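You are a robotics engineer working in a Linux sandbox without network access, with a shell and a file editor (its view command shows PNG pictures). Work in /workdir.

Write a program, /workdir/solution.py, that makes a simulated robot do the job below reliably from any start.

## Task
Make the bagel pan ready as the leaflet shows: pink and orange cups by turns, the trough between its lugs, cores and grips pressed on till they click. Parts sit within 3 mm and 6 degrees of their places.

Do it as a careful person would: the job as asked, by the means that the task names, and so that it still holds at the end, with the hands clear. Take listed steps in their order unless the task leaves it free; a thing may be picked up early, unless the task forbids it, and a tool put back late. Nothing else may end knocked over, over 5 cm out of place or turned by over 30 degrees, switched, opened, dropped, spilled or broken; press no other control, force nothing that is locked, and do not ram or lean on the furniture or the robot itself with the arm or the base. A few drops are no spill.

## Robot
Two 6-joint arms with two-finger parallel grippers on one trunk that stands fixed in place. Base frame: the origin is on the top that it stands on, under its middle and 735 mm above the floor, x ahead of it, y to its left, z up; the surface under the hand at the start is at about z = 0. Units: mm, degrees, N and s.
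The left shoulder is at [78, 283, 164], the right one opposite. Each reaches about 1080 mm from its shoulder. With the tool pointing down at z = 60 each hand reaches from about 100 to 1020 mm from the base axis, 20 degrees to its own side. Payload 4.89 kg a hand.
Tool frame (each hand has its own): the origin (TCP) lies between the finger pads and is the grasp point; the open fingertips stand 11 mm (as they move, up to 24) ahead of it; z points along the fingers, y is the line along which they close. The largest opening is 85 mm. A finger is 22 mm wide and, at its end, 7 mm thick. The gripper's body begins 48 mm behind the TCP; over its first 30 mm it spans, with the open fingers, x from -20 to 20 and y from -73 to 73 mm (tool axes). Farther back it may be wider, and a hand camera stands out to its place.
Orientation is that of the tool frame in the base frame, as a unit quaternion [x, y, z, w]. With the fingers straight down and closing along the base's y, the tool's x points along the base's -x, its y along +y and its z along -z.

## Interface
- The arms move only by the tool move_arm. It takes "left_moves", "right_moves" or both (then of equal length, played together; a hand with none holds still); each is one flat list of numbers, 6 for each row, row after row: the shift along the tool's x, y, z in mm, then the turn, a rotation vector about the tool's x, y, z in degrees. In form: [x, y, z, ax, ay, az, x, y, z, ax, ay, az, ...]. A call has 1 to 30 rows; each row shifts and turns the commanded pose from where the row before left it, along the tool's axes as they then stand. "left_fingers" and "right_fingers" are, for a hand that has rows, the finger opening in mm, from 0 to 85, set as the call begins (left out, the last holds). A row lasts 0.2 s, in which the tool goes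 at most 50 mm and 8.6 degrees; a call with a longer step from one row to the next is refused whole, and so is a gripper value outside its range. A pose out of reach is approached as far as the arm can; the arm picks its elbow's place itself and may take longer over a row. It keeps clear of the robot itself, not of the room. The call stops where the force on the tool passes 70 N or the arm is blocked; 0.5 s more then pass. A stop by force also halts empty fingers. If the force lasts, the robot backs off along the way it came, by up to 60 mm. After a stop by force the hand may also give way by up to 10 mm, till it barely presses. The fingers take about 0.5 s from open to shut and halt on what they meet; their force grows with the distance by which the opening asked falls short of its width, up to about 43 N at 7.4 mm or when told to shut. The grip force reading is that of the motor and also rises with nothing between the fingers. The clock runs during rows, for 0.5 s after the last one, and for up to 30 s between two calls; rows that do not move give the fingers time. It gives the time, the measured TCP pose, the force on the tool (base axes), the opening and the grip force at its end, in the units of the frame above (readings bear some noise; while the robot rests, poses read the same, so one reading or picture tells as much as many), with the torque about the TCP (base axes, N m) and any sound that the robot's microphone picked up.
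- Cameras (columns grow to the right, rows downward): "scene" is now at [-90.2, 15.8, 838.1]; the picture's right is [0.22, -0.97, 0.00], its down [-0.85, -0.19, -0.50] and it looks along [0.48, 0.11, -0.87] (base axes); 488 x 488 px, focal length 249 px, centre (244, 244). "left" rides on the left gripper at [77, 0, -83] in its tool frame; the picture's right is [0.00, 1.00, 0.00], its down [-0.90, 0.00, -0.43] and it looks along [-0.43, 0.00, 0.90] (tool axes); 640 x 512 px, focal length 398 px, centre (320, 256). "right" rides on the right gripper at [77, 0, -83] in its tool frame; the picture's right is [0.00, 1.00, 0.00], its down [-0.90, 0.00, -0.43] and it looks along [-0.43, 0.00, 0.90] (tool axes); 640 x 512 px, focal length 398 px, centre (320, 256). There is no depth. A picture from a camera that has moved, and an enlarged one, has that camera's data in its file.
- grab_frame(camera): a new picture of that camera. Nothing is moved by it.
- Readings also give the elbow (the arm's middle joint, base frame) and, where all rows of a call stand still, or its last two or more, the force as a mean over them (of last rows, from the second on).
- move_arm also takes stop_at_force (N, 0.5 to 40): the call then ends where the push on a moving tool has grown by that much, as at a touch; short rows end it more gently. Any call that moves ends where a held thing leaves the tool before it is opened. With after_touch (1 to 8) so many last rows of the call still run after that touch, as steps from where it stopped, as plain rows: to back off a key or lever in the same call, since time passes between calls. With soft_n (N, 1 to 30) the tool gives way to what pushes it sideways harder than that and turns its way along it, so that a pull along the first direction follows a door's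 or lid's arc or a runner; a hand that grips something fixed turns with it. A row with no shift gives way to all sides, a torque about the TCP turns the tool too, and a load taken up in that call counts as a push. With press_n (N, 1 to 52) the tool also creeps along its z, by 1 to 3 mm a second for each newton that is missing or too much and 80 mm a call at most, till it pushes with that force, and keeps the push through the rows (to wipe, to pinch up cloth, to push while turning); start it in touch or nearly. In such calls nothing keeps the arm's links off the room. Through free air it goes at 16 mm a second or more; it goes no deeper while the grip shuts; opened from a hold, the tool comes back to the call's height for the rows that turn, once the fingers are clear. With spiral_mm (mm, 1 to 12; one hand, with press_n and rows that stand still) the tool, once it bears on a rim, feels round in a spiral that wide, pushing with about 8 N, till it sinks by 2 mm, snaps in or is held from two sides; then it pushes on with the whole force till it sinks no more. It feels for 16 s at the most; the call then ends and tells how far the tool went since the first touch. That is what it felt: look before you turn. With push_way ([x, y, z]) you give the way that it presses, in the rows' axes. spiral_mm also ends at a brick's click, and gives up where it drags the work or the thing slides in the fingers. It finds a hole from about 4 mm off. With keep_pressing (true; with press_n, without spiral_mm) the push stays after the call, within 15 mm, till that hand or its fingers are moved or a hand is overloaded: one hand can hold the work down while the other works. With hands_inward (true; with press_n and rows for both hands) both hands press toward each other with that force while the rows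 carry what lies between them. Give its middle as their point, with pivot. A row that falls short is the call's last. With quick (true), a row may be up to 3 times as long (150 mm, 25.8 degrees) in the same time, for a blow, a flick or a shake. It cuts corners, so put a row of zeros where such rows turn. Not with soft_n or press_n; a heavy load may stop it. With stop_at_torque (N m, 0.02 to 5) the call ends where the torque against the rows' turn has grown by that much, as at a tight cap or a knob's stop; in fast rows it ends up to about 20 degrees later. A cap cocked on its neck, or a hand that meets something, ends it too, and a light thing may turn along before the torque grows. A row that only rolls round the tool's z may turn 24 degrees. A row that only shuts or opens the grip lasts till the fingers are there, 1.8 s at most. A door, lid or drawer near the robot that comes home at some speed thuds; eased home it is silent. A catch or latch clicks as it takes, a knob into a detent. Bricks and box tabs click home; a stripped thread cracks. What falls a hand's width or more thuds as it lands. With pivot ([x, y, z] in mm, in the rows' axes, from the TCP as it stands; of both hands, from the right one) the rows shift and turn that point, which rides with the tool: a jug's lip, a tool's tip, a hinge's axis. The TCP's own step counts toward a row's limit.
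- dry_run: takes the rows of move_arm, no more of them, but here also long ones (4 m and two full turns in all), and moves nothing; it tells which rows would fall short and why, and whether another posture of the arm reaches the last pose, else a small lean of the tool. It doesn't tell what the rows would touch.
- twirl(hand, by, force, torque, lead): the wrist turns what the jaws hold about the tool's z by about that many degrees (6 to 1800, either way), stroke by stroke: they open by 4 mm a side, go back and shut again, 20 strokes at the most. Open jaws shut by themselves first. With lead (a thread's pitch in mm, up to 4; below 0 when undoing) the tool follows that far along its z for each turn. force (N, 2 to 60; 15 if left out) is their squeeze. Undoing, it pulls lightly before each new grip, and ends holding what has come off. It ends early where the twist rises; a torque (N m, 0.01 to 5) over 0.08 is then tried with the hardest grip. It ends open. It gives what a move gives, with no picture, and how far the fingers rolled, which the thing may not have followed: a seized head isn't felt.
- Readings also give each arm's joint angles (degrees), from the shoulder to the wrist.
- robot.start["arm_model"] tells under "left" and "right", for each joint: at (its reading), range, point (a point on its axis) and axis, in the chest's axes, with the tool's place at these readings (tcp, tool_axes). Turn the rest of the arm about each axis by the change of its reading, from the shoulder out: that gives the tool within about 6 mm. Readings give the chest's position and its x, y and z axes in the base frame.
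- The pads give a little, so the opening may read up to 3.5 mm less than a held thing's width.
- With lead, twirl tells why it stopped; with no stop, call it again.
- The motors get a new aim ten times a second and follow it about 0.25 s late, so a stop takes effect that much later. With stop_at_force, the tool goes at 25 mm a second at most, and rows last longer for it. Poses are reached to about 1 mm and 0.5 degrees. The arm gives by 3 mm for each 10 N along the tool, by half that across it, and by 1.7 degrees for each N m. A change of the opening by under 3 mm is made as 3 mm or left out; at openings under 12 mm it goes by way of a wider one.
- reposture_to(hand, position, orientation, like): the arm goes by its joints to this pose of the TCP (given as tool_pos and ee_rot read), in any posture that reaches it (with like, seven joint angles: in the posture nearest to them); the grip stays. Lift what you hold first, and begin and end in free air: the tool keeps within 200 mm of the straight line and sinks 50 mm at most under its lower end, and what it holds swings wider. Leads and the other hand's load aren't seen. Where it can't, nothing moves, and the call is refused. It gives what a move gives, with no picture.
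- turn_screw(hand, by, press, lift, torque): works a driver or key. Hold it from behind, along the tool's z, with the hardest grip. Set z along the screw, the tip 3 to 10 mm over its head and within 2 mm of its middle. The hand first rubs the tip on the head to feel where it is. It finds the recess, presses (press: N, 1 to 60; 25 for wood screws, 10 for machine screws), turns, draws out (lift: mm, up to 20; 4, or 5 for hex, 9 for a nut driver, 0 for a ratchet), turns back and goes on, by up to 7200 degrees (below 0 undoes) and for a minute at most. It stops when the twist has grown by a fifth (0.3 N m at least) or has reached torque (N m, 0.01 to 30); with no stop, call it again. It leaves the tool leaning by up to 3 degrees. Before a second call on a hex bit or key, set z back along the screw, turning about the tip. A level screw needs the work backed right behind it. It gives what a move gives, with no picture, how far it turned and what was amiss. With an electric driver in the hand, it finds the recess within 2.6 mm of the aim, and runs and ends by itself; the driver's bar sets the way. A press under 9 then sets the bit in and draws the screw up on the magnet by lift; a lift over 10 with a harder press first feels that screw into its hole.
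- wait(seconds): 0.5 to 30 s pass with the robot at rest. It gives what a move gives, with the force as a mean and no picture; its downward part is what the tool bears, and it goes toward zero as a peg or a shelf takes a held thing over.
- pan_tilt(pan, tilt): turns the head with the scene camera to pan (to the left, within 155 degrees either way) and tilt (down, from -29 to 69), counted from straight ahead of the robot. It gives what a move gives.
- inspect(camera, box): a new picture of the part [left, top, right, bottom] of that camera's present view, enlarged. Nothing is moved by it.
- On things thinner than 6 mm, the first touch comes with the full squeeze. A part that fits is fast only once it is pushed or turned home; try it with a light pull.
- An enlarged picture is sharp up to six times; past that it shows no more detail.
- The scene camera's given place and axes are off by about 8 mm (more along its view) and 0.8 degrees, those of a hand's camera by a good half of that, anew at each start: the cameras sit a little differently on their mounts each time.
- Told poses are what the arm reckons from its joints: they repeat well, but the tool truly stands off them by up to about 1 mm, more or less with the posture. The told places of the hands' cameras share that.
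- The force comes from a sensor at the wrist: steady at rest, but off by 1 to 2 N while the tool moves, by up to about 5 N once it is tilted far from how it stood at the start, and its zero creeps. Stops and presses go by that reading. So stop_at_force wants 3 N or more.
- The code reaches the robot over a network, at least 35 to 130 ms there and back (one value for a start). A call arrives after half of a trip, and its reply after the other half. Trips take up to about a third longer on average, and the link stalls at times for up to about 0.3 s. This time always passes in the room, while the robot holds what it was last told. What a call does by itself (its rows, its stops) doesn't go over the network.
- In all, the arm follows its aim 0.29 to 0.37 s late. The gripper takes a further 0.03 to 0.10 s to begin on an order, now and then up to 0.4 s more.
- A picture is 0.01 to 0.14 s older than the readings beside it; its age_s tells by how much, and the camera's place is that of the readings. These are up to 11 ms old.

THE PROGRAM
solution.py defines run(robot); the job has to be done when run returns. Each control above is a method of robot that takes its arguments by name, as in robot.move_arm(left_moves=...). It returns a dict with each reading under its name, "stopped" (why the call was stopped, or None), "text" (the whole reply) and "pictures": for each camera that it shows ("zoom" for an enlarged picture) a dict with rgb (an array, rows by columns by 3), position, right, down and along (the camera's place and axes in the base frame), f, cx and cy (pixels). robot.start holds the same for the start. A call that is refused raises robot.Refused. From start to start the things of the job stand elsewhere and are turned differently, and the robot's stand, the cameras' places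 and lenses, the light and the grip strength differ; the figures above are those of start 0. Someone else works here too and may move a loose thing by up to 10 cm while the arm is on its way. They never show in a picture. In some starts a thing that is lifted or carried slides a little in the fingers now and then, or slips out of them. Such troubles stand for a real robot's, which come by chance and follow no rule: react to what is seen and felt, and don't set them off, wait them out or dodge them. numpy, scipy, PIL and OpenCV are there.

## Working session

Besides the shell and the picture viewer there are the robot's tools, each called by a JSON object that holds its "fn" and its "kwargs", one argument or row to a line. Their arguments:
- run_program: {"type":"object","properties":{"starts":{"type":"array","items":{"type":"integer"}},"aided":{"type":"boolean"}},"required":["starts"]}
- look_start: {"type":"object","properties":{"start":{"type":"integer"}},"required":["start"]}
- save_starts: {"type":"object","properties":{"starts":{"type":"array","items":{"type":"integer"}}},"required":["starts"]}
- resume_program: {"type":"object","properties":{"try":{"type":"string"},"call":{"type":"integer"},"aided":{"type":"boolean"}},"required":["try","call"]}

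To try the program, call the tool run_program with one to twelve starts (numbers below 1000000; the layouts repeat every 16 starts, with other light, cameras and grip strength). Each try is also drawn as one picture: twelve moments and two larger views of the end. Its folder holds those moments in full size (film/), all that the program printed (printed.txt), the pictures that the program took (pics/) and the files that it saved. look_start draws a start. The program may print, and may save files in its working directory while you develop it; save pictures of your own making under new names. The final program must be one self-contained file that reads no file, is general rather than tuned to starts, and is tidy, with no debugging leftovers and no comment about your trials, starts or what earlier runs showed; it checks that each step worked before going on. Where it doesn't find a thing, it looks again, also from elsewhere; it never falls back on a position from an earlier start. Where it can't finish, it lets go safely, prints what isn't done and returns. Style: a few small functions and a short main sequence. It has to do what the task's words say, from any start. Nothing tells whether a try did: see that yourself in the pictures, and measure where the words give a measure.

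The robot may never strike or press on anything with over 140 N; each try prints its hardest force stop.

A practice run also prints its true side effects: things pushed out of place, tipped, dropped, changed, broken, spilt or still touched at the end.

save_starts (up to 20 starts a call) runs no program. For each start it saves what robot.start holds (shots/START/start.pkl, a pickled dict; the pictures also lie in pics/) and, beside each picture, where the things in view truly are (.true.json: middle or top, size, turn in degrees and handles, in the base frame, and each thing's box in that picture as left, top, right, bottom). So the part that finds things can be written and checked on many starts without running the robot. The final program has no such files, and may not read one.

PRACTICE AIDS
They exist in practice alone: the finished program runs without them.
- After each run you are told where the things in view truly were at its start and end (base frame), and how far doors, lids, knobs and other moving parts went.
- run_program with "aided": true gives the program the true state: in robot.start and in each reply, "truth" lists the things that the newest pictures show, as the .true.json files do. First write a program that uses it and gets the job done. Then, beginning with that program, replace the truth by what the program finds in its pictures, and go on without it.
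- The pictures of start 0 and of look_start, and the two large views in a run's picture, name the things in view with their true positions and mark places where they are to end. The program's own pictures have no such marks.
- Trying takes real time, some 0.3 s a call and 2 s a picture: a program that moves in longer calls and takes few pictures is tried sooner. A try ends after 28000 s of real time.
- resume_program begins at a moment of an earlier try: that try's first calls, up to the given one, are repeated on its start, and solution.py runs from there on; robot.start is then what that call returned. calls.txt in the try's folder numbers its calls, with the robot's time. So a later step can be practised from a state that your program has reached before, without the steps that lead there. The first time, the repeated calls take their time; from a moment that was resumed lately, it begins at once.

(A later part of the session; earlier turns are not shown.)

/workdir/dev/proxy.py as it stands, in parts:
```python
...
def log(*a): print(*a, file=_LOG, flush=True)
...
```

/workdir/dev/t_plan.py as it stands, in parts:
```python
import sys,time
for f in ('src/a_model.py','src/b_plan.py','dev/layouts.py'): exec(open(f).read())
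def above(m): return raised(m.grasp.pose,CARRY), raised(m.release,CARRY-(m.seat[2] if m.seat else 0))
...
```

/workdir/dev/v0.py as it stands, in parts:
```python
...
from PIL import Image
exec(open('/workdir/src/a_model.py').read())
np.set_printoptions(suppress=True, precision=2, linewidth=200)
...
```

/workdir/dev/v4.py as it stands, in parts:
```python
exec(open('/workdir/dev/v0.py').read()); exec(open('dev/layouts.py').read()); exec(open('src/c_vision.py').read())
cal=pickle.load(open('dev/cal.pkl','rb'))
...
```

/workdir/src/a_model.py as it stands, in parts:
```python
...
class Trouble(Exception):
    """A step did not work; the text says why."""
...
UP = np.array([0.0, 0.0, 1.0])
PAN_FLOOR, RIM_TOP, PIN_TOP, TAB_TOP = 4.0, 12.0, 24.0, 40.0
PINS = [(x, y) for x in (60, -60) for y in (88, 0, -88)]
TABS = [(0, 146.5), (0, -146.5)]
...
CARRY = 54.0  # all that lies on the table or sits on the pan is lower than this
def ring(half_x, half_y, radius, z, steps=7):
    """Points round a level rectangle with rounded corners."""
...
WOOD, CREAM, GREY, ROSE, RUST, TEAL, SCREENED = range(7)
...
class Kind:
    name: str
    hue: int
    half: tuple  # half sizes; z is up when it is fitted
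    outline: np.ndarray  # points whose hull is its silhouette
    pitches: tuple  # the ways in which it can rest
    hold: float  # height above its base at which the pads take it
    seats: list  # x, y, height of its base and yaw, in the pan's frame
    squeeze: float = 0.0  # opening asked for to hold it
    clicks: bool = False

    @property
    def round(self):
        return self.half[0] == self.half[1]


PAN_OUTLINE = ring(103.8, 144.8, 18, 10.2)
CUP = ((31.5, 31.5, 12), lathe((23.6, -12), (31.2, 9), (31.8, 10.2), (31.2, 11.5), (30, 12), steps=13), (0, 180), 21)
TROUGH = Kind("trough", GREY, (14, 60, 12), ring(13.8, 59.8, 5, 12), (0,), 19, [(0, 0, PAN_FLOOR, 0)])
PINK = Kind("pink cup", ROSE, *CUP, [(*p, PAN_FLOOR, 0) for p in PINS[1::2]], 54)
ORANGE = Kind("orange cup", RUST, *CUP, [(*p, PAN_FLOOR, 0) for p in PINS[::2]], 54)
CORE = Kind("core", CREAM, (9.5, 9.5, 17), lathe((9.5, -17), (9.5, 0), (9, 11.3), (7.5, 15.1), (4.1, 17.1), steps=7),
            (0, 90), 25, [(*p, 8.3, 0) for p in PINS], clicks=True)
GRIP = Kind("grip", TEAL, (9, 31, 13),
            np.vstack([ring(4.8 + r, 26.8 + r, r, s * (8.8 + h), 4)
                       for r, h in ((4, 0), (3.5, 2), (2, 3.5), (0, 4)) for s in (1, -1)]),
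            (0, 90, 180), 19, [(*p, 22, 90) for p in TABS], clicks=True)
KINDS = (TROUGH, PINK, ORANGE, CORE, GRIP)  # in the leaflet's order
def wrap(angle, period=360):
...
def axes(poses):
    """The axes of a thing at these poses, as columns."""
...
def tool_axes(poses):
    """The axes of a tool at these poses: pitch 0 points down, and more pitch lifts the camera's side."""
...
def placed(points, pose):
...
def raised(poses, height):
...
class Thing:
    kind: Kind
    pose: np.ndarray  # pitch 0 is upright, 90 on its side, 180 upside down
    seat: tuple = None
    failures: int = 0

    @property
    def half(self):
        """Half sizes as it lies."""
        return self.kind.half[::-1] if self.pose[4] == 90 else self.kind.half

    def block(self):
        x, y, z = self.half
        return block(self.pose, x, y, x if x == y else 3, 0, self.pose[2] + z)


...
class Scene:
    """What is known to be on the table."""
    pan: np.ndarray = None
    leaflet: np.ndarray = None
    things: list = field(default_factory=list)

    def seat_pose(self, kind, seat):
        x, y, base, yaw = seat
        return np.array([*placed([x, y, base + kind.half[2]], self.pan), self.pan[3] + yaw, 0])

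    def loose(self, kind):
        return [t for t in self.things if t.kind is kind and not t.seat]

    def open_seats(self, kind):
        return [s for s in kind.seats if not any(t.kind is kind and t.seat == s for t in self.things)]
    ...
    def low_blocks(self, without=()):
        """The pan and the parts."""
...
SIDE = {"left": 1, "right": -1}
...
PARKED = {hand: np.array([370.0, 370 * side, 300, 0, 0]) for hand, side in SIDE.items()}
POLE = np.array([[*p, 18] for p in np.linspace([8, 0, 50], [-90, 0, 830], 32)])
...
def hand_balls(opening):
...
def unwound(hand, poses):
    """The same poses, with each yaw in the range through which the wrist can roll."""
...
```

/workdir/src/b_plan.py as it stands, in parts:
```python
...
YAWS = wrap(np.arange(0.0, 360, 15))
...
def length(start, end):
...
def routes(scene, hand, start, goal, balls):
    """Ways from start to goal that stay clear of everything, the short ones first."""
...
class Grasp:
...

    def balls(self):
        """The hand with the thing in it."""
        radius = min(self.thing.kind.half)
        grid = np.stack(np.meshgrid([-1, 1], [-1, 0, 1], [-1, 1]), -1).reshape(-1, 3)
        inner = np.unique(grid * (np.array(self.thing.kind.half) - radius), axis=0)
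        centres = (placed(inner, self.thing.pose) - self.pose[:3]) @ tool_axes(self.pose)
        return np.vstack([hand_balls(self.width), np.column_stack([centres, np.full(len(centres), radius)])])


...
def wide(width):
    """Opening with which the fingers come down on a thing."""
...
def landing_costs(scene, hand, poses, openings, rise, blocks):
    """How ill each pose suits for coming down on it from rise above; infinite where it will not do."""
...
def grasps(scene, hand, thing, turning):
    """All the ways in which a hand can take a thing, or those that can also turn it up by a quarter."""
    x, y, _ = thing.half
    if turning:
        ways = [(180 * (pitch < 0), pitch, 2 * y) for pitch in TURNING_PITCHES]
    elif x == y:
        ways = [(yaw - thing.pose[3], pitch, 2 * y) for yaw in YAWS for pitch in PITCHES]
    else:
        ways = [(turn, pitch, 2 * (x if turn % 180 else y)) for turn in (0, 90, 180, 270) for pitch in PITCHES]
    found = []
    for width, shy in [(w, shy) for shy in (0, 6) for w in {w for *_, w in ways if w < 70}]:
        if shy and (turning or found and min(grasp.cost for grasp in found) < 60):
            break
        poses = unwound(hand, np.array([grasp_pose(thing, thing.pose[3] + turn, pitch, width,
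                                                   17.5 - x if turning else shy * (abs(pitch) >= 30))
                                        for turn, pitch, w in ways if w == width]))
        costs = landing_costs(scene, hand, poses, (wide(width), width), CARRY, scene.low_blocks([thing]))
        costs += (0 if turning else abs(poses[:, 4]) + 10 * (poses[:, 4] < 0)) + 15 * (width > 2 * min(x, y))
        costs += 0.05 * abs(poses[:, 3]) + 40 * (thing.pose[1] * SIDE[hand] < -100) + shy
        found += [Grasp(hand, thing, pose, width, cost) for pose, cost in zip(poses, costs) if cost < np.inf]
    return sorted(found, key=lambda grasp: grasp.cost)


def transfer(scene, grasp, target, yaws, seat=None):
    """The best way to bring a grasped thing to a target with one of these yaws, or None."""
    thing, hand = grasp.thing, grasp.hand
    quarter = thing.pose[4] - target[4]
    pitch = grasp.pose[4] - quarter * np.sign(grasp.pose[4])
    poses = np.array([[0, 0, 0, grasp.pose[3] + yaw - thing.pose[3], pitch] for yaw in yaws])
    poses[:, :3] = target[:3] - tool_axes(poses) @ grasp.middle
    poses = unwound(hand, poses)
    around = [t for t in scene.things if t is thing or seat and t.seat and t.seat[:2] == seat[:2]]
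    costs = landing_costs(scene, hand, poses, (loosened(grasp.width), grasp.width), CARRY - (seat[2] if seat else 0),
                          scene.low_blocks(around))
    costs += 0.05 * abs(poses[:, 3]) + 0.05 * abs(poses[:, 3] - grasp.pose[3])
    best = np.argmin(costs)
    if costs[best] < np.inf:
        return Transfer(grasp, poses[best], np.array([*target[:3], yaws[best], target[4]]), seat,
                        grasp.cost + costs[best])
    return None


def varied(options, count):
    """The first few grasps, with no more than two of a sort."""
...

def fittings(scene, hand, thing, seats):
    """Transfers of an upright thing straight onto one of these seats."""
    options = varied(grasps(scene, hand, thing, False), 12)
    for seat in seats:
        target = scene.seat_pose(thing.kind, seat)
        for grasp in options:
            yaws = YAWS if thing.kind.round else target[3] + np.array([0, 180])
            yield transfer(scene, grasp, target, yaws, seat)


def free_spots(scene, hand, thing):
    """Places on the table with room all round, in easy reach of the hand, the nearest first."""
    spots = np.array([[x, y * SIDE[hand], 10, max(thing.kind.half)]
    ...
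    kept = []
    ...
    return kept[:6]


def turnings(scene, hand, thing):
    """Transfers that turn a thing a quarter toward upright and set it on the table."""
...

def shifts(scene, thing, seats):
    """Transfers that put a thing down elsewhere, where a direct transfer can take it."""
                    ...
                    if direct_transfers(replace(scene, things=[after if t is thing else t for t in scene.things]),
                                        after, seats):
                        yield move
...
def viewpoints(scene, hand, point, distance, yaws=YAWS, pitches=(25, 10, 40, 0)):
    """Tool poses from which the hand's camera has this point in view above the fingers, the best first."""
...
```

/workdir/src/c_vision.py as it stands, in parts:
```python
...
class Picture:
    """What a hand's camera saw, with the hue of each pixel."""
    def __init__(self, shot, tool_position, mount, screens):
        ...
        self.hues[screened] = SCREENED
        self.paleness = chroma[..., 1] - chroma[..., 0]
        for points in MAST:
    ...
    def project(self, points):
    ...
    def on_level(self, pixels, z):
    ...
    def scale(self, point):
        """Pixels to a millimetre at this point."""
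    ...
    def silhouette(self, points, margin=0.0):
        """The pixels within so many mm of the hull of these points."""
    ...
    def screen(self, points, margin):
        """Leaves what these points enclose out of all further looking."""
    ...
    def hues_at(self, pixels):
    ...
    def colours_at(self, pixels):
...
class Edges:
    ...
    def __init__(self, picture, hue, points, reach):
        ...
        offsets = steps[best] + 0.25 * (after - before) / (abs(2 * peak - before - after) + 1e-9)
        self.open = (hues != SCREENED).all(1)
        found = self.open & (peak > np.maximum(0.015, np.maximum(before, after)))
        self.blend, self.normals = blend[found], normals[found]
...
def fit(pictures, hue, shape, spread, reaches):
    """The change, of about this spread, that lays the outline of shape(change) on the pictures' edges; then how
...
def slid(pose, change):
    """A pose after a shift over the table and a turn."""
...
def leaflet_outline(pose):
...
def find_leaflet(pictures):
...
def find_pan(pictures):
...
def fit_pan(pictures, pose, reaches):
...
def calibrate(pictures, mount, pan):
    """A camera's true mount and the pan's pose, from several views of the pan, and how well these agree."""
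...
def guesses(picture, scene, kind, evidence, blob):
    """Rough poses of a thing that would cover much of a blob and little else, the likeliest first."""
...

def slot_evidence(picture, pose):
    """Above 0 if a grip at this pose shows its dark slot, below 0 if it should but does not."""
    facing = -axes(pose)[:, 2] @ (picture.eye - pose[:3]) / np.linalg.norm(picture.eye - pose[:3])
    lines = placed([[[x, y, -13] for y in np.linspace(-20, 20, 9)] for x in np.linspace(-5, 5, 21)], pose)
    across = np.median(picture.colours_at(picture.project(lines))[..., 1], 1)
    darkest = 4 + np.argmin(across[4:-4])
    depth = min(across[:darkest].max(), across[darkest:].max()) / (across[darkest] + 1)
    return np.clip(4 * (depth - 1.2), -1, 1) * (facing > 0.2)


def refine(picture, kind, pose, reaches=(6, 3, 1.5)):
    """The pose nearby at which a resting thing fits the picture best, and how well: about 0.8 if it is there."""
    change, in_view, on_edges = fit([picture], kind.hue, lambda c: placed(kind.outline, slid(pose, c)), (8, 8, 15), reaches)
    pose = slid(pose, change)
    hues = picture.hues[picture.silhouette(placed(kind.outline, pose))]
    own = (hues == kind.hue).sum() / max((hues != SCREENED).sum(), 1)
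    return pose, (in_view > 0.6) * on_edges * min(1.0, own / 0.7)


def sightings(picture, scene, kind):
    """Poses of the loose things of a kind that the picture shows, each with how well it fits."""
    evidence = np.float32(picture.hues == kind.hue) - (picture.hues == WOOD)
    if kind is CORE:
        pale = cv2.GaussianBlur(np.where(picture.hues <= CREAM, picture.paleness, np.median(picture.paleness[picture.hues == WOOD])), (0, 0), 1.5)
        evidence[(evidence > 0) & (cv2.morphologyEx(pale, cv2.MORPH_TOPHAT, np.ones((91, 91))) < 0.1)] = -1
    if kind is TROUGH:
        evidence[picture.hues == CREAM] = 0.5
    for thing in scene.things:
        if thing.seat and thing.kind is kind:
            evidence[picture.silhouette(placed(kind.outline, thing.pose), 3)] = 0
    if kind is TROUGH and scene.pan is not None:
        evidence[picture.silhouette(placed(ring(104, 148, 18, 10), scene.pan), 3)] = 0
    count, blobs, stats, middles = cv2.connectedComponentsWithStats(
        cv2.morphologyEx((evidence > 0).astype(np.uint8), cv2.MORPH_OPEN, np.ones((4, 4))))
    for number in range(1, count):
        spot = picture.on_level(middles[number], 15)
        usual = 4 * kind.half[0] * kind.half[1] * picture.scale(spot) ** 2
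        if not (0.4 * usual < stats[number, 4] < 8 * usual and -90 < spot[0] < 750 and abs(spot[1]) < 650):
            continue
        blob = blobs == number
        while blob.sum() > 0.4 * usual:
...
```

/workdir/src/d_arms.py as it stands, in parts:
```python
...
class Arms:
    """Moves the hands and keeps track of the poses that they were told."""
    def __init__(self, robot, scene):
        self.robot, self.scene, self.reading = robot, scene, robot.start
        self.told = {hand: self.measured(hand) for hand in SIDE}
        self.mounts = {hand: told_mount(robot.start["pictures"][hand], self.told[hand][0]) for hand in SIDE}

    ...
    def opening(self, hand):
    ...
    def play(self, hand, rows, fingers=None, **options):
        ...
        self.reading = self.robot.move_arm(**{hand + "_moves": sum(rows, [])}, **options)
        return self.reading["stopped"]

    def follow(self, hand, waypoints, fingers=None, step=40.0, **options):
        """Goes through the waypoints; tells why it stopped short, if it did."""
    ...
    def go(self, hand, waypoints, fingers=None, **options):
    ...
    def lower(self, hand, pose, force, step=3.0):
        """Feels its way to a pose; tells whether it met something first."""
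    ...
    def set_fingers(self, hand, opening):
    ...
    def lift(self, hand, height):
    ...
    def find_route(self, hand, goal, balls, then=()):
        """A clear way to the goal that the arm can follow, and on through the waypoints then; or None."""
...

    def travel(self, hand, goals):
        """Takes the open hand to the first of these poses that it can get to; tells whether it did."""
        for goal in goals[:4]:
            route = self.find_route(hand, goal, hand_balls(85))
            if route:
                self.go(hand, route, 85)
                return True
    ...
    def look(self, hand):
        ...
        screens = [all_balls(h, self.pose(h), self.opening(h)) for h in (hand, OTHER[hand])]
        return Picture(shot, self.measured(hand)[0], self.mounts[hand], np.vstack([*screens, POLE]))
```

View /workdir/pics/a.png

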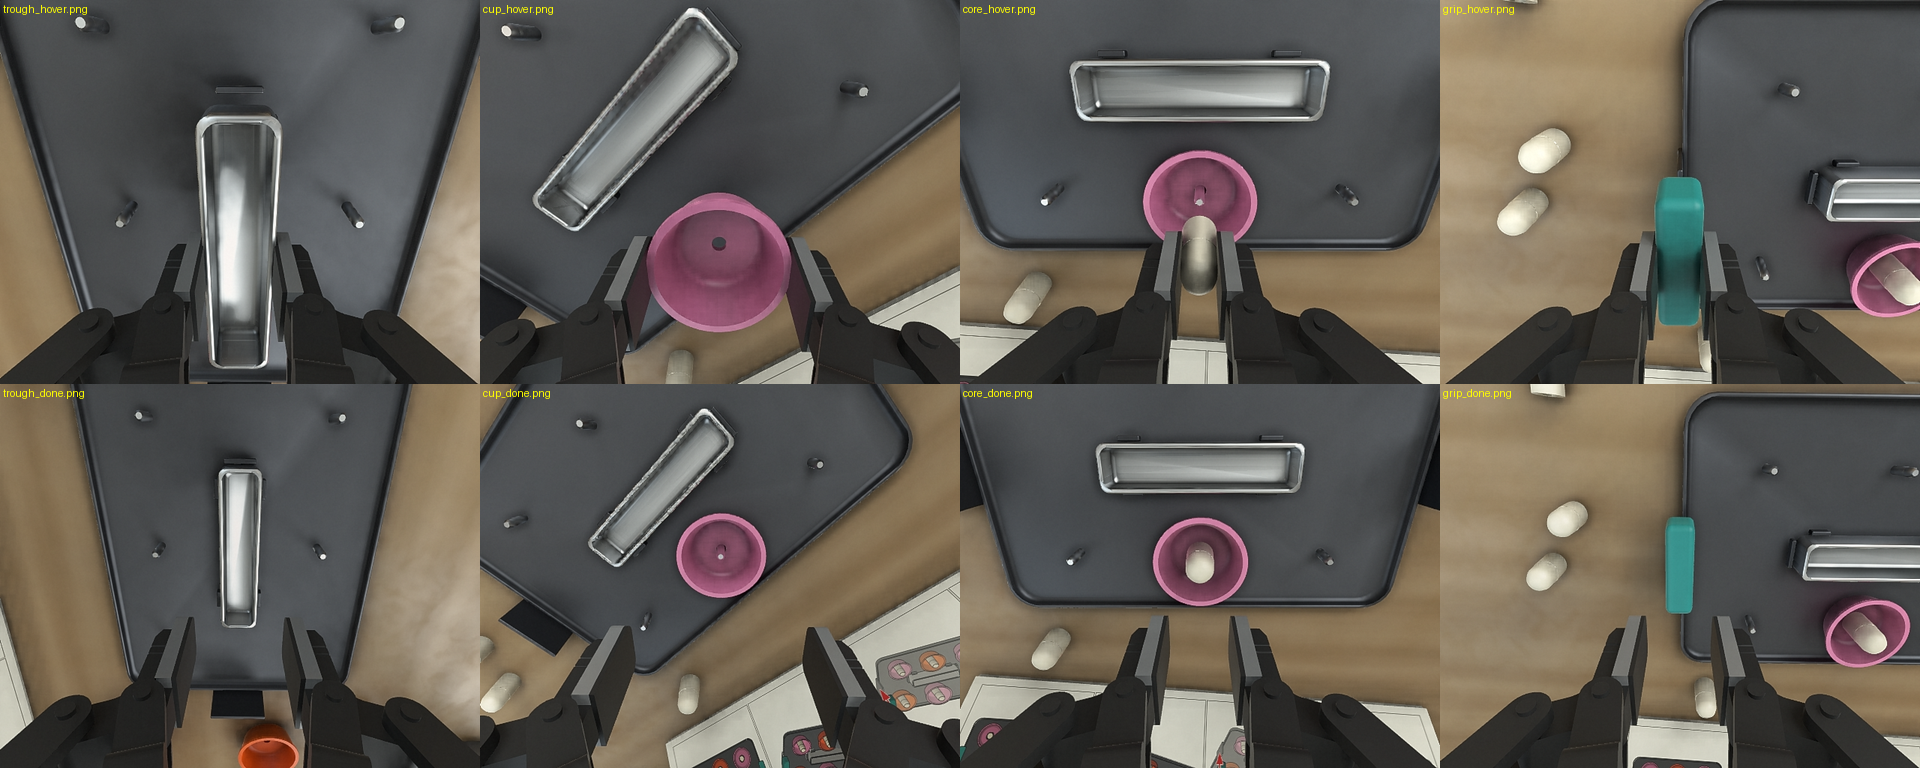

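```bash
cd /workdir && python - <<'EOF'
s=open('src/c_vision.py').read()
s=s.replace('''        self.open = (hues != SCREENED).all(1)
''','''        self.open = (hues <= (GREY if hue == GREY else TEAL)).all(1)
''')
s=s[:s.index('def slot_evidence')]+'''def slot_evidence(picture, pose):
    """Above 0 if a grip at this pose shows its dark slot, below 0 if it should but does not."""
    facing = -axes(pose)[:, 2] @ (picture.eye - pose[:3]) / np.linalg.norm(picture.eye - pose[:3])
    lines = placed([[[x, y, -13] for y in np.linspace(-20, 20, 9)] for x in np.linspace(-5, 5, 21)], pose)
    across = np.median(picture.colours_at(picture.project(lines))[..., 1], 1)
    darkest = 4 + np.argmin(across[4:-4])
    depth = min(across[:darkest].max(), across[darkest:].max()) / (across[darkest] + 1)
    return np.clip(4 * (depth - 1.2), -1, 1) * np.clip(facing - 0.15, 0, 0.3)


def share(picture, kind, pose, hues):
    """How much of a thing's silhouette has one of these hues."""
    points = placed(kind.outline, pose)
    return np.isin(picture.hues_at(picture.project((points + np.roll(points, 7, 0) + pose[:3]) / 3)), hues).mean()


def refine(picture, kind, pose, least_in_view=0.55):
    """The pose nearby at which a resting thing fits the picture best, and how well, from 0 to 1."""
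    change, in_view, on_edges = fit([picture], kind.hue, lambda c: placed(kind.outline, slid(pose, c)),
                                    (8, 8, 15), (6, 3, 1.5))
    pose = slid(pose, change)
    hues = picture.hues[picture.silhouette(placed(kind.outline, pose))]
    own = np.isin(hues, [kind.hue, CREAM] if kind is TROUGH else kind.hue).sum() / max((hues != SCREENED).sum(), 1)
    return pose, (in_view > least_in_view) * on_edges * min(1.0, own / 0.6)


def evidence_of(picture, scene, kind):
    """Above 0 where the picture may show a loose thing of this kind, below 0 where it shows the table."""
    evidence = np.float32(picture.hues == kind.hue) - (picture.hues == WOOD)
    if kind is TROUGH:
        evidence[picture.hues == CREAM] = 0.5
        evidence[picture.silhouette(placed(ring(104, 148, 18, 10), scene.pan), 3)] = 0
    if kind is CORE:
        paleness = cv2.GaussianBlur(picture.paleness * (picture.hues <= CREAM), (0, 0), 1.5)
        glare = cv2.morphologyEx(paleness, cv2.MORPH_TOPHAT, np.ones((91, 91))) < 0.1
        evidence[(evidence > 0) & glare] = -1
    for thing in scene.things:
        if thing.seat and thing.kind is kind or thing.kind is TROUGH and kind is CORE:
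            evidence[picture.silhouette(placed(thing.kind.outline, thing.pose), 3)] = 0
    return evidence


def best_fit(picture, scene, kind, evidence, blob):
    """The pose that explains a blob best and how well it fits; in doubt, the pose in which it was last seen."""
    known = [t.pose for t in scene.loose(kind) if (blob & picture.silhouette(placed(kind.outline, t.pose))).any()]
    fits = [(*refine(picture, kind, pose), 0.06) for pose in known]
    fits += [(*refine(picture, kind, pose, 0.8), -2e-4 * pose[4]) for pose in guesses(picture, scene, kind, evidence, blob)]
    return max(fits, key=lambda f: f[1] + f[2] + (slot_evidence(picture, f[0]) if kind is GRIP and f[1] else 0))[:2]


def sightings(picture, scene, kind):
    """Poses of the loose things of a kind that a picture shows."""
    evidence = evidence_of(picture, scene, kind)
    count, blobs, stats, middles = cv2.connectedComponentsWithStats(
        cv2.morphologyEx((evidence > 0).astype(np.uint8), cv2.MORPH_OPEN, np.ones((4, 4))))
    for number in range(1, count):
        spot = picture.on_level(middles[number], 15)
        usual = 4 * kind.half[0] * kind.half[1] * picture.scale(spot) ** 2
        if not (0.4 * usual < stats[number, 4] < 10 * usual and -90 < spot[0] < 750 and abs(spot[1]) < 650):
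            continue
        blob = blobs == number
        while blob.sum() > 0.4 * usual:
            pose, quality = best_fit(picture, scene, kind, evidence * (blob | (evidence < 0)), blob)
            covered = picture.silhouette(placed(kind.outline, pose), 2)
            if quality < 0.3 or (blob & covered).sum() < 0.3 * usual:
                break
            blob &= ~covered
            if quality > 0.6:
                yield pose


def track_things(scene, picture):
    """Brings the loose things up to date with a picture, and returns those that it shows."""
    seen = []
    for kind in KINDS:
        unseen = scene.loose(kind)
        for pose in list(sightings(picture, scene, kind)):
            thing = min(unseen, key=lambda t: np.linalg.norm(t.pose[:2] - pose[:2]), default=None)
            if thing and np.linalg.norm(thing.pose[:2] - pose[:2]) < 1.7 * kind.half[0]:
                unseen.remove(thing)
                thing.pose = pose
            else:
                thing = Thing(kind, pose)
                scene.things.append(thing)
            seen.append(thing)
        for thing in unseen:
            if share(picture, kind, thing.pose, [WOOD]) > 0.7:
                scene.things.remove(thing)
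    return seen


def track_pan(scene, picture):
    """Brings the pan up to date with a picture; tells whether enough of it was seen for that."""
    pose, in_view, on_edges = fit_pan([picture], scene.pan, (5, 2, 1.5))
    if in_view > 0.1 and on_edges < 0.5:
        rough = find_pan([picture])
        if rough is not None:
            pose, in_view, on_edges = fit_pan([picture], rough, (14, 9, 5, 2, 1.5))
            in_view *= in_view > 0.3
    if in_view > 0.1 and on_edges > 0.5:
        scene.move_pan(pose)
        return True
    return False


def measure_held(picture, grasp, tool_position, tool):
    """The grasp as it truly is, from a picture of the held thing, and how well that fits."""
    points = placed(grasp.thing.kind.outline, grasp.thing.pose)
    level = axes(grasp.pose * [1, 1, 1, 1, 0])

    def slipped(change):
        return grasp.pose + np.append(level @ change[:3], change[3:])

    def shape(change):
        pose = slipped(change)
        return (points - pose[:3]) @ tool_axes(pose) @ tool.T + tool_position
    change, _, on_edges = fit([picture], grasp.thing.kind.hue, shape, (1.0, 0.5, 0.6, 0.4, 1.0), (6, 3, 1.5, 1))
    picture.screen(shape(change), 4)
    return replace(grasp, pose=slipped(change)), on_edges
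'''
s=s.replace('''        self.paleness = chroma[..., 1] - chroma[..., 0]''','''        self.paleness = (chroma - np.float32(wood)) @ np.float32([-1, 1])''')
open('src/c_vision.py','w').write(s)

s=open('src/a_model.py').read()
s=s.replace('''    def loose(self, kind):''','''    def move_pan(self, pose):
        """Takes the pan, which looks the same from both sides, and what sits on it to be at this pose."""
        if self.pan is not None:
            pose[3] = self.pan[3] + wrap(pose[3] - self.pan[3], 180)
        self.pan = pose
        for thing in self.things:
            if thing.seat:
                thing.pose = self.seat_pose(thing.kind, thing.seat)

    def loose(self, kind):''')
s=s.replace('''    things: list = field(default_factory=list)
''','''    things: list = field(default_factory=list)
    failed: list = field(default_factory=list)  # tool poses from which a pick came to nothing
''').replace("    failures: int = 0\n","")
s=s.replace("    squeeze: float = 0.0  # opening","    entry: float  # how far above its seat it may first meet the pan\n    squeeze: float = 0.0  # opening")
s=s.replace("[(0, 0, PAN_FLOOR, 0)])","[(0, 0, PAN_FLOOR, 0)], 7)").replace("::2]], 54)","::2]], 20, 54)").replace("for p in PINS], clicks","for p in PINS], 16, clicks").replace("for p in TABS], clicks","for p in TABS], 18, clicks")
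open('src/a_model.py','w').write(s)

s=open('src/b_plan.py').read()
old=s[s.index('def transfer('):s.index('    around = [t for')]
new='''def release_poses(grasp, target, yaws):
    """The tool's poses at which a grasped thing is at the target, with each of these yaws."""
    pitch = grasp.pose[4] - (grasp.thing.pose[4] - target[4]) * np.sign(grasp.pose[4])
    poses = np.array([[0, 0, 0, grasp.pose[3] + yaw - grasp.thing.pose[3], pitch] for yaw in yaws])
    poses[:, :3] = target[:3] - tool_axes(poses) @ grasp.middle
    return unwound(grasp.hand, poses)


def transfer(scene, grasp, target, yaws, seat=None):
    """The best way to bring a grasped thing to a target with one of these yaws, or None."""
    thing, hand, poses = grasp.thing, grasp.hand, release_poses(grasp, target, yaws)
'''
s=s.replace(old,new)
s=s.replace('''    seat: tuple
    cost: float

''','''    seat: tuple
    cost: float

    @property
    def hover(self):
        return raised(self.release, CARRY - (self.seat[2] if self.seat else 0))

''')
s=s.replace('''    def balls(self):
        """The hand with''','''    @property
    def above(self):
        return raised(self.pose, CARRY)

    def balls(self):
        """The hand with''')
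old=s[s.index('def fittings('):s.index('def free_spots(')]
new='''def onto_seat(scene, grasp, seat):
    target = scene.seat_pose(grasp.thing.kind, seat)
    return transfer(scene, grasp, target, YAWS if grasp.thing.kind.round else target[3] + np.array([0, 180]), seat)


'''
s=s.replace(old,new)
old=s[s.index('def turnings('):s.index('def shifts(')]
new='''def onto_table(scene, grasp, spot, pitch):
    target = np.array([*spot, grasp.thing.kind.half[0 if pitch == 90 else 2], 0, pitch])
    move = transfer(scene, grasp, target, YAWS)
    return move and replace(move, cost=move.cost + 0.1 * np.linalg.norm(spot - grasp.thing.pose[:2]))


def direct_transfers(scene, thing, seat):
    """Transfers that put a thing on its seat, or else turn it a quarter toward upright, the best first."""
    moves = []
    for hand in sorted(SIDE, key=lambda h: -SIDE[h] * thing.pose[1]):
        if moves and min(move.cost for move in moves) < 60:
            break
        options = grasps(scene, hand, thing, thing.pose[4] > 0)
        if thing.pose[4] == 0:
            moves += filter(None, (onto_seat(scene, grasp, seat) for grasp in varied(options, 12)))
        elif options:
            moves += filter(None, (onto_table(scene, grasp, spot, thing.pose[4] - 90)
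                                   for spot in free_spots(scene, hand, thing) for grasp in options[:4]))
    return sorted(moves, key=lambda move: move.cost)


'''
s=s.replace(old,new)
s=s.replace("def shifts(scene, thing, seats):","def shifts(scene, thing, seat):").replace("after, seats):","after, seat):")
s=s.replace('''        found += [Grasp(''','''        costs += sum(60 * (length(poses, pose) < 25) for pose in scene.failed)
        found += [Grasp(''')
open('src/b_plan.py','w').write(s)

s=open('src/d_arms.py').read()
s=s.replace('''        self.told = {hand: self.measured(hand) for hand in SIDE}
''','''        self.clicks = 0
        self.told = {hand: self.measured(hand) for hand in SIDE}
''')
s=s.replace('''        return self.reading["stopped"]

    def follow''','''        self.clicks += any(sound in self.reading["text"].partition("heard")[2] for sound in ("snap", "click"))
        return self.reading["stopped"]

    def follow''')
s=s.replace('''        return Picture(shot, self.measured(hand)[0], self.mounts[hand], np.vstack([*screens, POLE]))
''','''        picture = Picture(shot, self.measured(hand)[0], self.mounts[hand], np.vstack([*screens, POLE]))
        if self.scene.leaflet is not None:
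            picture.screen(leaflet_outline(self.scene.leaflet), 12)
        return picture
''')
s=s.replace('''    def travel(self, hand, goals):
        """Takes the open hand to the first of these poses that it can get to; tells whether it did."""
        for goal in goals[:4]:
            route = self.find_route(hand, goal, hand_balls(85))
            if route:
                self.go(hand, route, 85)''','''    def travel(self, hand, goals, grasp=None):
        """Takes the hand, open or with a grasp, to the first of these poses that it can; tells whether it did."""
        for goal in goals[:4]:
            route = self.find_route(hand, goal, grasp.balls() if grasp else hand_balls(85))
            if route:
                self.go(hand, route, None if grasp else 85)''')
open('src/d_arms.py','w').write(s)
EOF
cat > src/e_job.py <<'EOF'

# ---------------------------------------------------------------- looking round

OVERVIEWS = ([340, 230, 400, 0, -10], [270, 210, 340, 0, 30], [360, 60, 420, 0, 10])  # of the left hand
LOOKOUTS = [(430, 400), (40, 230), (220, 250), (560, 250), (230, 520), (0, 110), (380, 130), (560, 520), (120, 60)]


def start_up(arms):
    """Parks the hands, finds the leaflet and the pan, and calibrates both cameras on the pan."""
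    scene, pictures = arms.scene, {hand: [] for hand in SIDE}
    for hand in SIDE:
        arms.lift(hand, 390)
    for hand in SIDE:
        arms.go(hand, [raised(PARKED[hand], 90), PARKED[hand]])
    for views in (OVERVIEWS[:2], OVERVIEWS[2:]):
        for hand, side in SIDE.items():
            pictures[hand] += [arms.look(hand) for view in views if arms.travel(hand, [np.array(view) * [1.0, side, 1, 1, 1]])]
        scene.leaflet = find_leaflet(sum(pictures.values(), []))
        if scene.leaflet is not None:
            for picture in sum(pictures.values(), []):
                picture.screen(leaflet_outline(scene.leaflet), 15)
            scene.pan = find_pan(sum(pictures.values(), []))
            if scene.pan is not None:
                break
    else:
        raise Trouble("the leaflet and the pan were not found")
    for hand in ("right", "left"):
        calibrate_hand(arms, hand, pictures[hand])
    for picture in sum(pictures.values(), []):
        track_things(scene, picture)


def calibrate_hand(arms, hand, pictures):
    scene = arms.scene
    for distance in (270, 330, 300):
        for yaw, pitches in ((0, (25, 10, 0)), (-80, (10, 0, 25)), (80, (10, 0, 25)), (0, (-10, 0))):
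            views = viewpoints(scene, hand, scene.pan[:3] + 24 * UP, distance, yaw + np.array([0, 15, -15, 30, -30]), pitches)
            if arms.travel(hand, views):
                pictures.append(arms.look(hand))
        pan = find_pan(pictures)
        if pan is not None:
            mount, pan, agreement = calibrate(pictures, arms.mounts[hand], pan)
            scene.move_pan(pan)
            if agreement > 0.65 and len(pictures) > 3:
                arms.mounts[hand] = mount
                return
        pictures.clear()
    raise Trouble(f"the {hand} camera could not be calibrated on the pan")


def observe(arms, hand):
    """Takes a picture and brings the scene up to date; returns it and the loose things in it."""
    picture = arms.look(hand)
    track_pan(arms.scene, picture)
    return picture, track_things(arms.scene, picture)


def look_at(arms, point, distance, yaw=0.0):
    """Observes a point on the table with the nearer hand, if that can get there."""
    hand = "left" if point[1] > 0 else "right"
    if arms.travel(hand, viewpoints(arms.scene, hand, np.array([*point[:2], 0.0]), distance, yaw + YAWS)):
        observe(arms, hand)


def missing(scene, kinds):
    return [kind for kind in kinds if len(scene.loose(kind)) < len(scene.open_seats(kind))]


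def look_for(arms, kinds, yaw=0.0):
    """Looks over the table, part by part, till all things of these kinds are found."""
    scene = arms.scene
    near = [t.pose[1] for kind in missing(scene, kinds) for t in scene.loose(kind)]
    first = 1 if sum(near) > 0 else -1
    for side in (first, -first):
        for x, y in LOOKOUTS:
            if missing(scene, kinds):
                look_at(arms, (x, y * side), 340, yaw - 90 * side * (x < 150))


# ---------------------------------------------------------------- picking and placing

NUDGES = [(0, 0), (0, 0), (1.4, 0), (-1.4, 0), (0, 1.4), (0, -1.4), (2.6, 0), (-2.6, 0)]


def set_out(arms, kind):
    """Chooses the next transfer of a thing of this kind, and takes the hand above that thing."""
    scene = arms.scene
    seat = max(scene.open_seats(kind), key=lambda s: scene.seat_pose(kind, s)[0])
    things = sorted(scene.loose(kind), key=lambda t: (t.pose[4], -np.hypot(t.pose[0] - 60, abs(t.pose[1]) - 420)))
    for plan in (direct_transfers, shifts):
        for thing in things:
            for _, move in zip(range(8), plan(scene, thing, seat)):
                grasp = move.grasp
                onward = next(routes(scene, grasp.hand, grasp.above, move.hover, grasp.balls()), None)
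                route = onward and arms.find_route(grasp.hand, grasp.above, hand_balls(85),
                                                   [grasp.pose, grasp.above, *onward, move.release])
                if route:
                    arms.go(grasp.hand, route, wide(grasp.width))
                    return move
    raise Trouble(f"no {kind.name} is where a hand can take it")


def aim(arms, grasp):
    """Looks at a thing from above it and returns the grasp that suits it as it lies now."""
    scene, thing, before = arms.scene, grasp.thing, grasp.thing.pose
    if thing not in observe(arms, grasp.hand)[1]:
        if thing in scene.things:
            scene.things.remove(thing)
            scene.failed.append(grasp.pose)
        raise Trouble(f"the {thing.kind.name} is not where it was")
    change = thing.pose - before
    change[3] = wrap(change[3], 360 if before[4] else 180) * (before[4] == 90 or not thing.kind.round)
    thing.pose = before + change
    pose = grasp.pose + change
    pose[:3] = thing.pose[:3] - tool_axes(pose) @ ((before[:3] - grasp.pose[:3]) @ tool_axes(grasp.pose))
    if length(thing.pose, before) > 25 or np.isinf(landing_costs(
            scene, grasp.hand, pose[None], (wide(grasp.width), grasp.width), CARRY, scene.low_blocks([thing]))):
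        raise Trouble(f"the {thing.kind.name} has to be taken another way")
    return replace(grasp, pose=pose)


def pick(arms, grasp):
    """Takes a thing and lifts it; returns the grasp as the hand came to stand."""
    hand, kind = grasp.hand, grasp.thing.kind
    arms.go(hand, [grasp.above])
    if arms.lower(hand, grasp.pose, 7, 5) and arms.pose(hand)[2] > grasp.pose[2] + 2:
        arms.scene.failed.append(grasp.pose)
        raise Trouble(f"the fingers met something on their way to the {kind.name}")
    arms.set_fingers(hand, kind.squeeze)
    if not grasp.width - 9 < arms.opening(hand) < grasp.width + 3:
        arms.scene.failed.append(grasp.pose)
        raise Trouble(f"the fingers did not close on the {kind.name}")
    arms.scene.things.remove(grasp.thing)
    grasp = replace(grasp, pose=arms.pose(hand))
    arms.go(hand, [grasp.above], step=15.0)
    return grasp


def hover(arms, grasp, move):
    """Carries a thing over its target and measures it and the pan there; returns the transfer that then fits."""
    scene, hand = arms.scene, grasp.hand
    for _ in range(5):
        if not move or not arms.travel(hand, [move.hover], grasp):
            break
        picture = arms.look(hand)
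        measured, quality = measure_held(picture, grasp, *arms.measured(hand))
        log('held', grasp.thing.kind.name, np.r_[(measured.pose - grasp.pose)[:3] @ axes(grasp.pose * [1, 1, 1, 1, 0]), (measured.pose - grasp.pose)[3:]], round(quality, 2), fit_pan([picture], scene.pan, (5, 2, 1.5)), scene.pan)
        grasp = measured if quality > 0.4 else grasp
        target = move.target
        if move.seat:
            if not track_pan(scene, picture):
                relocate_pan(arms, grasp)
            target = scene.seat_pose(grasp.thing.kind, move.seat)
            target[3] += wrap(move.target[3] - target[3], 360 if grasp.thing.kind.round else 180) if not grasp.thing.kind.round else move.target[3] - target[3]
        release = release_poses(grasp, target, [target[3]])[0]
        if length(release, move.release) < 12 and length(arms.pose(hand), move.hover) < 12:
            return replace(move, grasp=grasp, release=release, target=target)
        move = onto_seat(scene, grasp, move.seat) if move.seat else transfer(scene, grasp, target, YAWS)
    raise Trouble(f"the {grasp.thing.kind.name} could not be brought to its place")


def relocate_pan(arms, grasp):
    scene, hand = arms.scene, grasp.hand
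    for distance in (300, 400):
        if arms.travel(hand, viewpoints(scene, hand, scene.pan[:3], distance), grasp):
            picture = arms.look(hand)
            measure_held(picture, grasp, *arms.measured(hand))
            if track_pan(scene, picture):
                return
    raise Trouble("the pan was not found again")


def insert(arms, move, nudge):
    """Lowers a thing onto its seat and presses it home if it has to click; tells whether it went in."""
    hand, kind, clicks = move.grasp.hand, move.grasp.thing.kind, arms.clicks
    release = move.release + np.append(axes(move.release * [1, 1, 1, 1, 0]) @ [*nudge, 0], [0, 0])
    arms.go(hand, [raised(release, kind.entry + 6)], step=10.0)
    arms.lower(hand, raised(release, -4), 8 if kind.clicks else 4)
    log('insert', kind.name, nudge, arms.pose(hand) - release)
    if arms.pose(hand)[2] > release[2] + 4.5:
        return False
    for force in (22, 32) if kind.clicks else ():
        if arms.clicks == clicks:
            arms.lower(hand, raised(arms.pose(hand), -force / 2), force, 1.5)
    return arms.clicks > clicks or not kind.clicks


def place(arms, grasp, move):
    """Puts a held thing onto its seat or the table, lets go and rises."""
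    hand = grasp.hand
    for nudge in NUDGES:
        move = hover(arms, grasp, move)
        grasp = move.grasp
        if not move.seat:
            arms.go(hand, [raised(move.release, 12)], step=10.0)
            arms.lower(hand, raised(move.release, -4), 4)
            break
        if insert(arms, move, nudge):
            break
        arms.go(hand, [raised(arms.pose(hand), move.hover[2] - arms.pose(hand)[2])], step=10.0)
    else:
        raise Trouble(f"the {grasp.thing.kind.name} does not go onto its seat")
    let_go(arms, hand, move.hover[2])
    thing = Thing(grasp.thing.kind, move.target, move.seat)
    arms.scene.things.append(thing)
    return thing


def let_go(arms, hand, height):
    arms.set_fingers(hand, min(arms.opening(hand) + (15 if arms.opening(hand) > 45 else 8), 85))
    arms.lift(hand, height)
    arms.set_fingers(hand, 85)


def is_seated(picture, thing):
    pose, quality = refine(picture, thing.kind, thing.pose, 0.3)
    log('seated', thing.kind.name, pose - thing.pose, round(quality, 2))
    return quality > 0.4 and np.linalg.norm(pose[:2] - thing.pose[:2]) < 3


def do_transfer(arms, kind):
    move = set_out(arms, kind)
    log('MOVE', kind.name, move.grasp.hand, move.grasp.thing.pose, move.grasp.pose, '->', move.target, move.release, move.seat, round(move.cost))
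    grasp = pick(arms, aim(arms, move.grasp))
    thing = place(arms, grasp, move)
    picture, _ = observe(arms, grasp.hand)
    if thing.seat:
        is_seated(picture, thing)


def run(robot):
    scene = Scene()
    arms = Arms(robot, scene)
    start_up(arms)
    look_for(arms, KINDS)
    log('THINGS', [(t.kind.name, t.pose) for t in scene.things])
    troubles = 0
    for kind in KINDS:
        while scene.open_seats(kind) and troubles < 8:
            try:
                if not scene.loose(kind):
                    look_for(arms, [kind])
                do_transfer(arms, kind)
            except Trouble as trouble:
                troubles += 1
                log('TROUBLE', trouble); print(trouble)
                for hand in SIDE:
                    if arms.pose(hand)[2] < 200:
                        let_go(arms, hand, 110); observe(arms, hand)
    for hand in SIDE:
        arms.travel(hand, [PARKED[hand]])
EOF
cat > build.sh <<'EOF'
#!/bin/sh
cd /workdir
cat src/a_model.py src/b_plan.py src/c_vision.py src/d_arms.py src/e_job.py dev/proxy.py > solution.py && python -m py_compile solution.py && wc -l solution.py
EOF
chmod +x build.sh; ./build.sh
```

```text
1278 solution.py
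```

{"fn": "run_program", "kwargs": {
  "starts": [0,1],
  "aided": true
}}

```text
start 0: the program ran to its end; ended at 663 s after 516 calls; force stops 0; side effects: none; picture: runs/015_start0/film.png
truly, at the start (base frame, mm): bagel pan middle [328.0, 120.0, 20.0], turned -89.0 degrees; pink ring cup middle [205.0, 333.0, 12.0], turned -88.0 degrees; orange ring cup middle [292.0, 346.0, 12.0], turned 108.0 degrees; pink ring cup middle [383.0, 471.0, 12.0], turned -90.0 degrees; orange ring cup middle [302.0, 466.0, 12.0], turned 92.0 degrees; pink ring cup middle [424.0, 325.0, 12.0], turned -93.0 degrees; orange ring cup middle [558.0, 445.0, 12.0], turned -92.0 degrees; steam trough middle [406.0, -175.0, 12.0], turned -80.0 degrees; centre core middle [304.0, -105.0, 17.0], turned -119.0 degrees; centre core middle [212.0, -107.0, 10.0], turned 176.0 degrees; centre core middle [183.0, -250.0, 17.0], turned -112.0 degrees; centre core middle [469.0, 1.0, 17.0], turned -114.0 degrees; centre core middle [286.0, -179.0, 17.0], turned -68.0 degrees; centre core middle [345.0, -126.0, 17.0], turned -87.0 degrees; handle grip middle [565.0, -137.0, 13.0], turned -69.0 degrees; handle grip middle [575.0, -196.0, 13.0], turned -99.0 degrees
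truly, at the end (base frame, mm): bagel pan middle [328.0, 120.0, 20.0], turned -89.0 degrees; pink ring cup middle [267.0, 207.0, 16.0], turned -91.0 degrees; orange ring cup middle [254.0, 124.0, 28.0], turned 93.0 degrees; pink ring cup middle [269.0, 31.0, 16.0], turned -90.0 degrees; orange ring cup middle [374.0, 205.0, 28.0], turned 94.0 degrees; pink ring cup middle [387.0, 121.0, 16.0], turned -94.0 degrees; orange ring cup middle [389.0, 33.0, 16.0], turned -62.0 degrees; steam trough middle [328.0, 118.0, 20.0], turned -90.0 degrees; centre core middle [304.0, -105.0, 17.0], turned -119.0 degrees; centre core middle [212.0, -107.0, 10.0], turned 176.0 degrees; centre core middle [183.0, -250.0, 17.0], turned -112.0 degrees; centre core middle [469.0, 1.0, 17.0], turned -114.0 degrees; centre core middle [286.0, -179.0, 17.0], turned -68.0 degrees; centre core middle [345.0, -126.0, 17.0], turned -87.0 degrees; handle grip middle [565.0, -137.0, 13.0], turned -69.0 degrees; handle grip middle [575.0, -196.0, 13.0], turned -99.0 degrees
stopped in row 5 (left hand): the held thing left the tool; the commanded pose is now the measured one
stopped in row 5 (left hand): the held thing left the tool; the commanded pose is now the measured one
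stopped in row 3 (left hand): the held thing left the tool; the commanded pose is now the measured one
no orange cup is where a hand can take it
no orange cup is where a hand can take it
no orange cup is where a hand can take it
no orange cup is where a hand can take it
no orange cup is where a hand can take it

start 1: the program ran to its end; ended at 337 s after 249 calls; force stops 0; side effects: none; picture: runs/015_start1/film.png
truly, at the start (base frame, mm): bagel pan middle [327.0, -31.0, 20.0], turned -85.0 degrees; pink ring cup middle [221.0, 185.0, 12.0], turned -72.0 degrees; orange ring cup middle [351.0, 175.0, 12.0], turned -87.0 degrees; pink ring cup middle [410.0, 286.0, 12.0], turned 9.0 degrees; orange ring cup middle [223.0, 305.0, 12.0], turned -104.0 degrees; pink ring cup middle [443.0, 179.0, 12.0], turned -79.0 degrees; orange ring cup middle [550.0, 300.0, 12.0], turned -171.0 degrees; steam trough middle [426.0, -295.0, 12.0], turned -82.0 degrees; centre core middle [215.0, -313.0, 10.0], turned -34.0 degrees; centre core middle [265.0, -380.0, 10.0], turned -5.0 degrees; centre core middle [324.0, -316.0, 17.0], turned -103.0 degrees; handle grip middle [500.0, -290.0, 13.0], turned -84.0 degrees; handle grip middle [534.0, -353.0, 9.0], turned 58.0 degrees; leaflet middle [624.0, -39.0, 133.0], turned -95.0 degrees
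truly, at the end (base frame, mm): bagel pan middle [327.0, -31.0, 20.0], turned -85.0 degrees; pink ring cup middle [248.0, 52.0, 28.0], turned -105.0 degrees; orange ring cup middle [417.0, 166.0, 12.0], turned -89.0 degrees; pink ring cup middle [274.0, -123.0, 16.0], turned 8.0 degrees; orange ring cup middle [223.0, 305.0, 12.0], turned -104.0 degrees; pink ring cup middle [387.0, -26.0, 16.0], turned -83.0 degrees; orange ring cup middle [393.0, -113.0, 16.0], turned -154.0 degrees; steam trough middle [327.0, -32.0, 20.0], turned -85.0 degrees; centre core middle [275.0, -325.0, 17.0], turned -91.0 degrees; centre core middle [272.0, -243.0, 17.0], turned -110.0 degrees; centre core middle [265.0, -380.0, 10.0], turned -5.0 degrees; centre core middle [324.0, -316.0, 17.0], turned -103.0 degrees; handle grip middle [500.0, -290.0, 13.0], turned -84.0 degrees; handle grip middle [534.0, -353.0, 9.0], turned 58.0 degrees
the trough is not where it was
stopped in row 5 (left hand): the held thing left the tool; the commanded pose is now the measured one
stopped in row 5 (left hand): the held thing left the tool; the commanded pose is now the measured one
stopped in row 5 (left hand): the held thing left the tool; the commanded pose is now the measured one
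stopped in row 2 (left hand): the held thing left the tool; the commanded pose is now the measured one
stopped in row 5 (left hand): the held thing left the tool; the commanded pose is now the measured one
stopped in row 5 (left hand): the held thing left the tool; the commanded pose is now the measured one
stopped in row 5 (left hand): the held thing left the tool; the commanded pose is now the measured one
```

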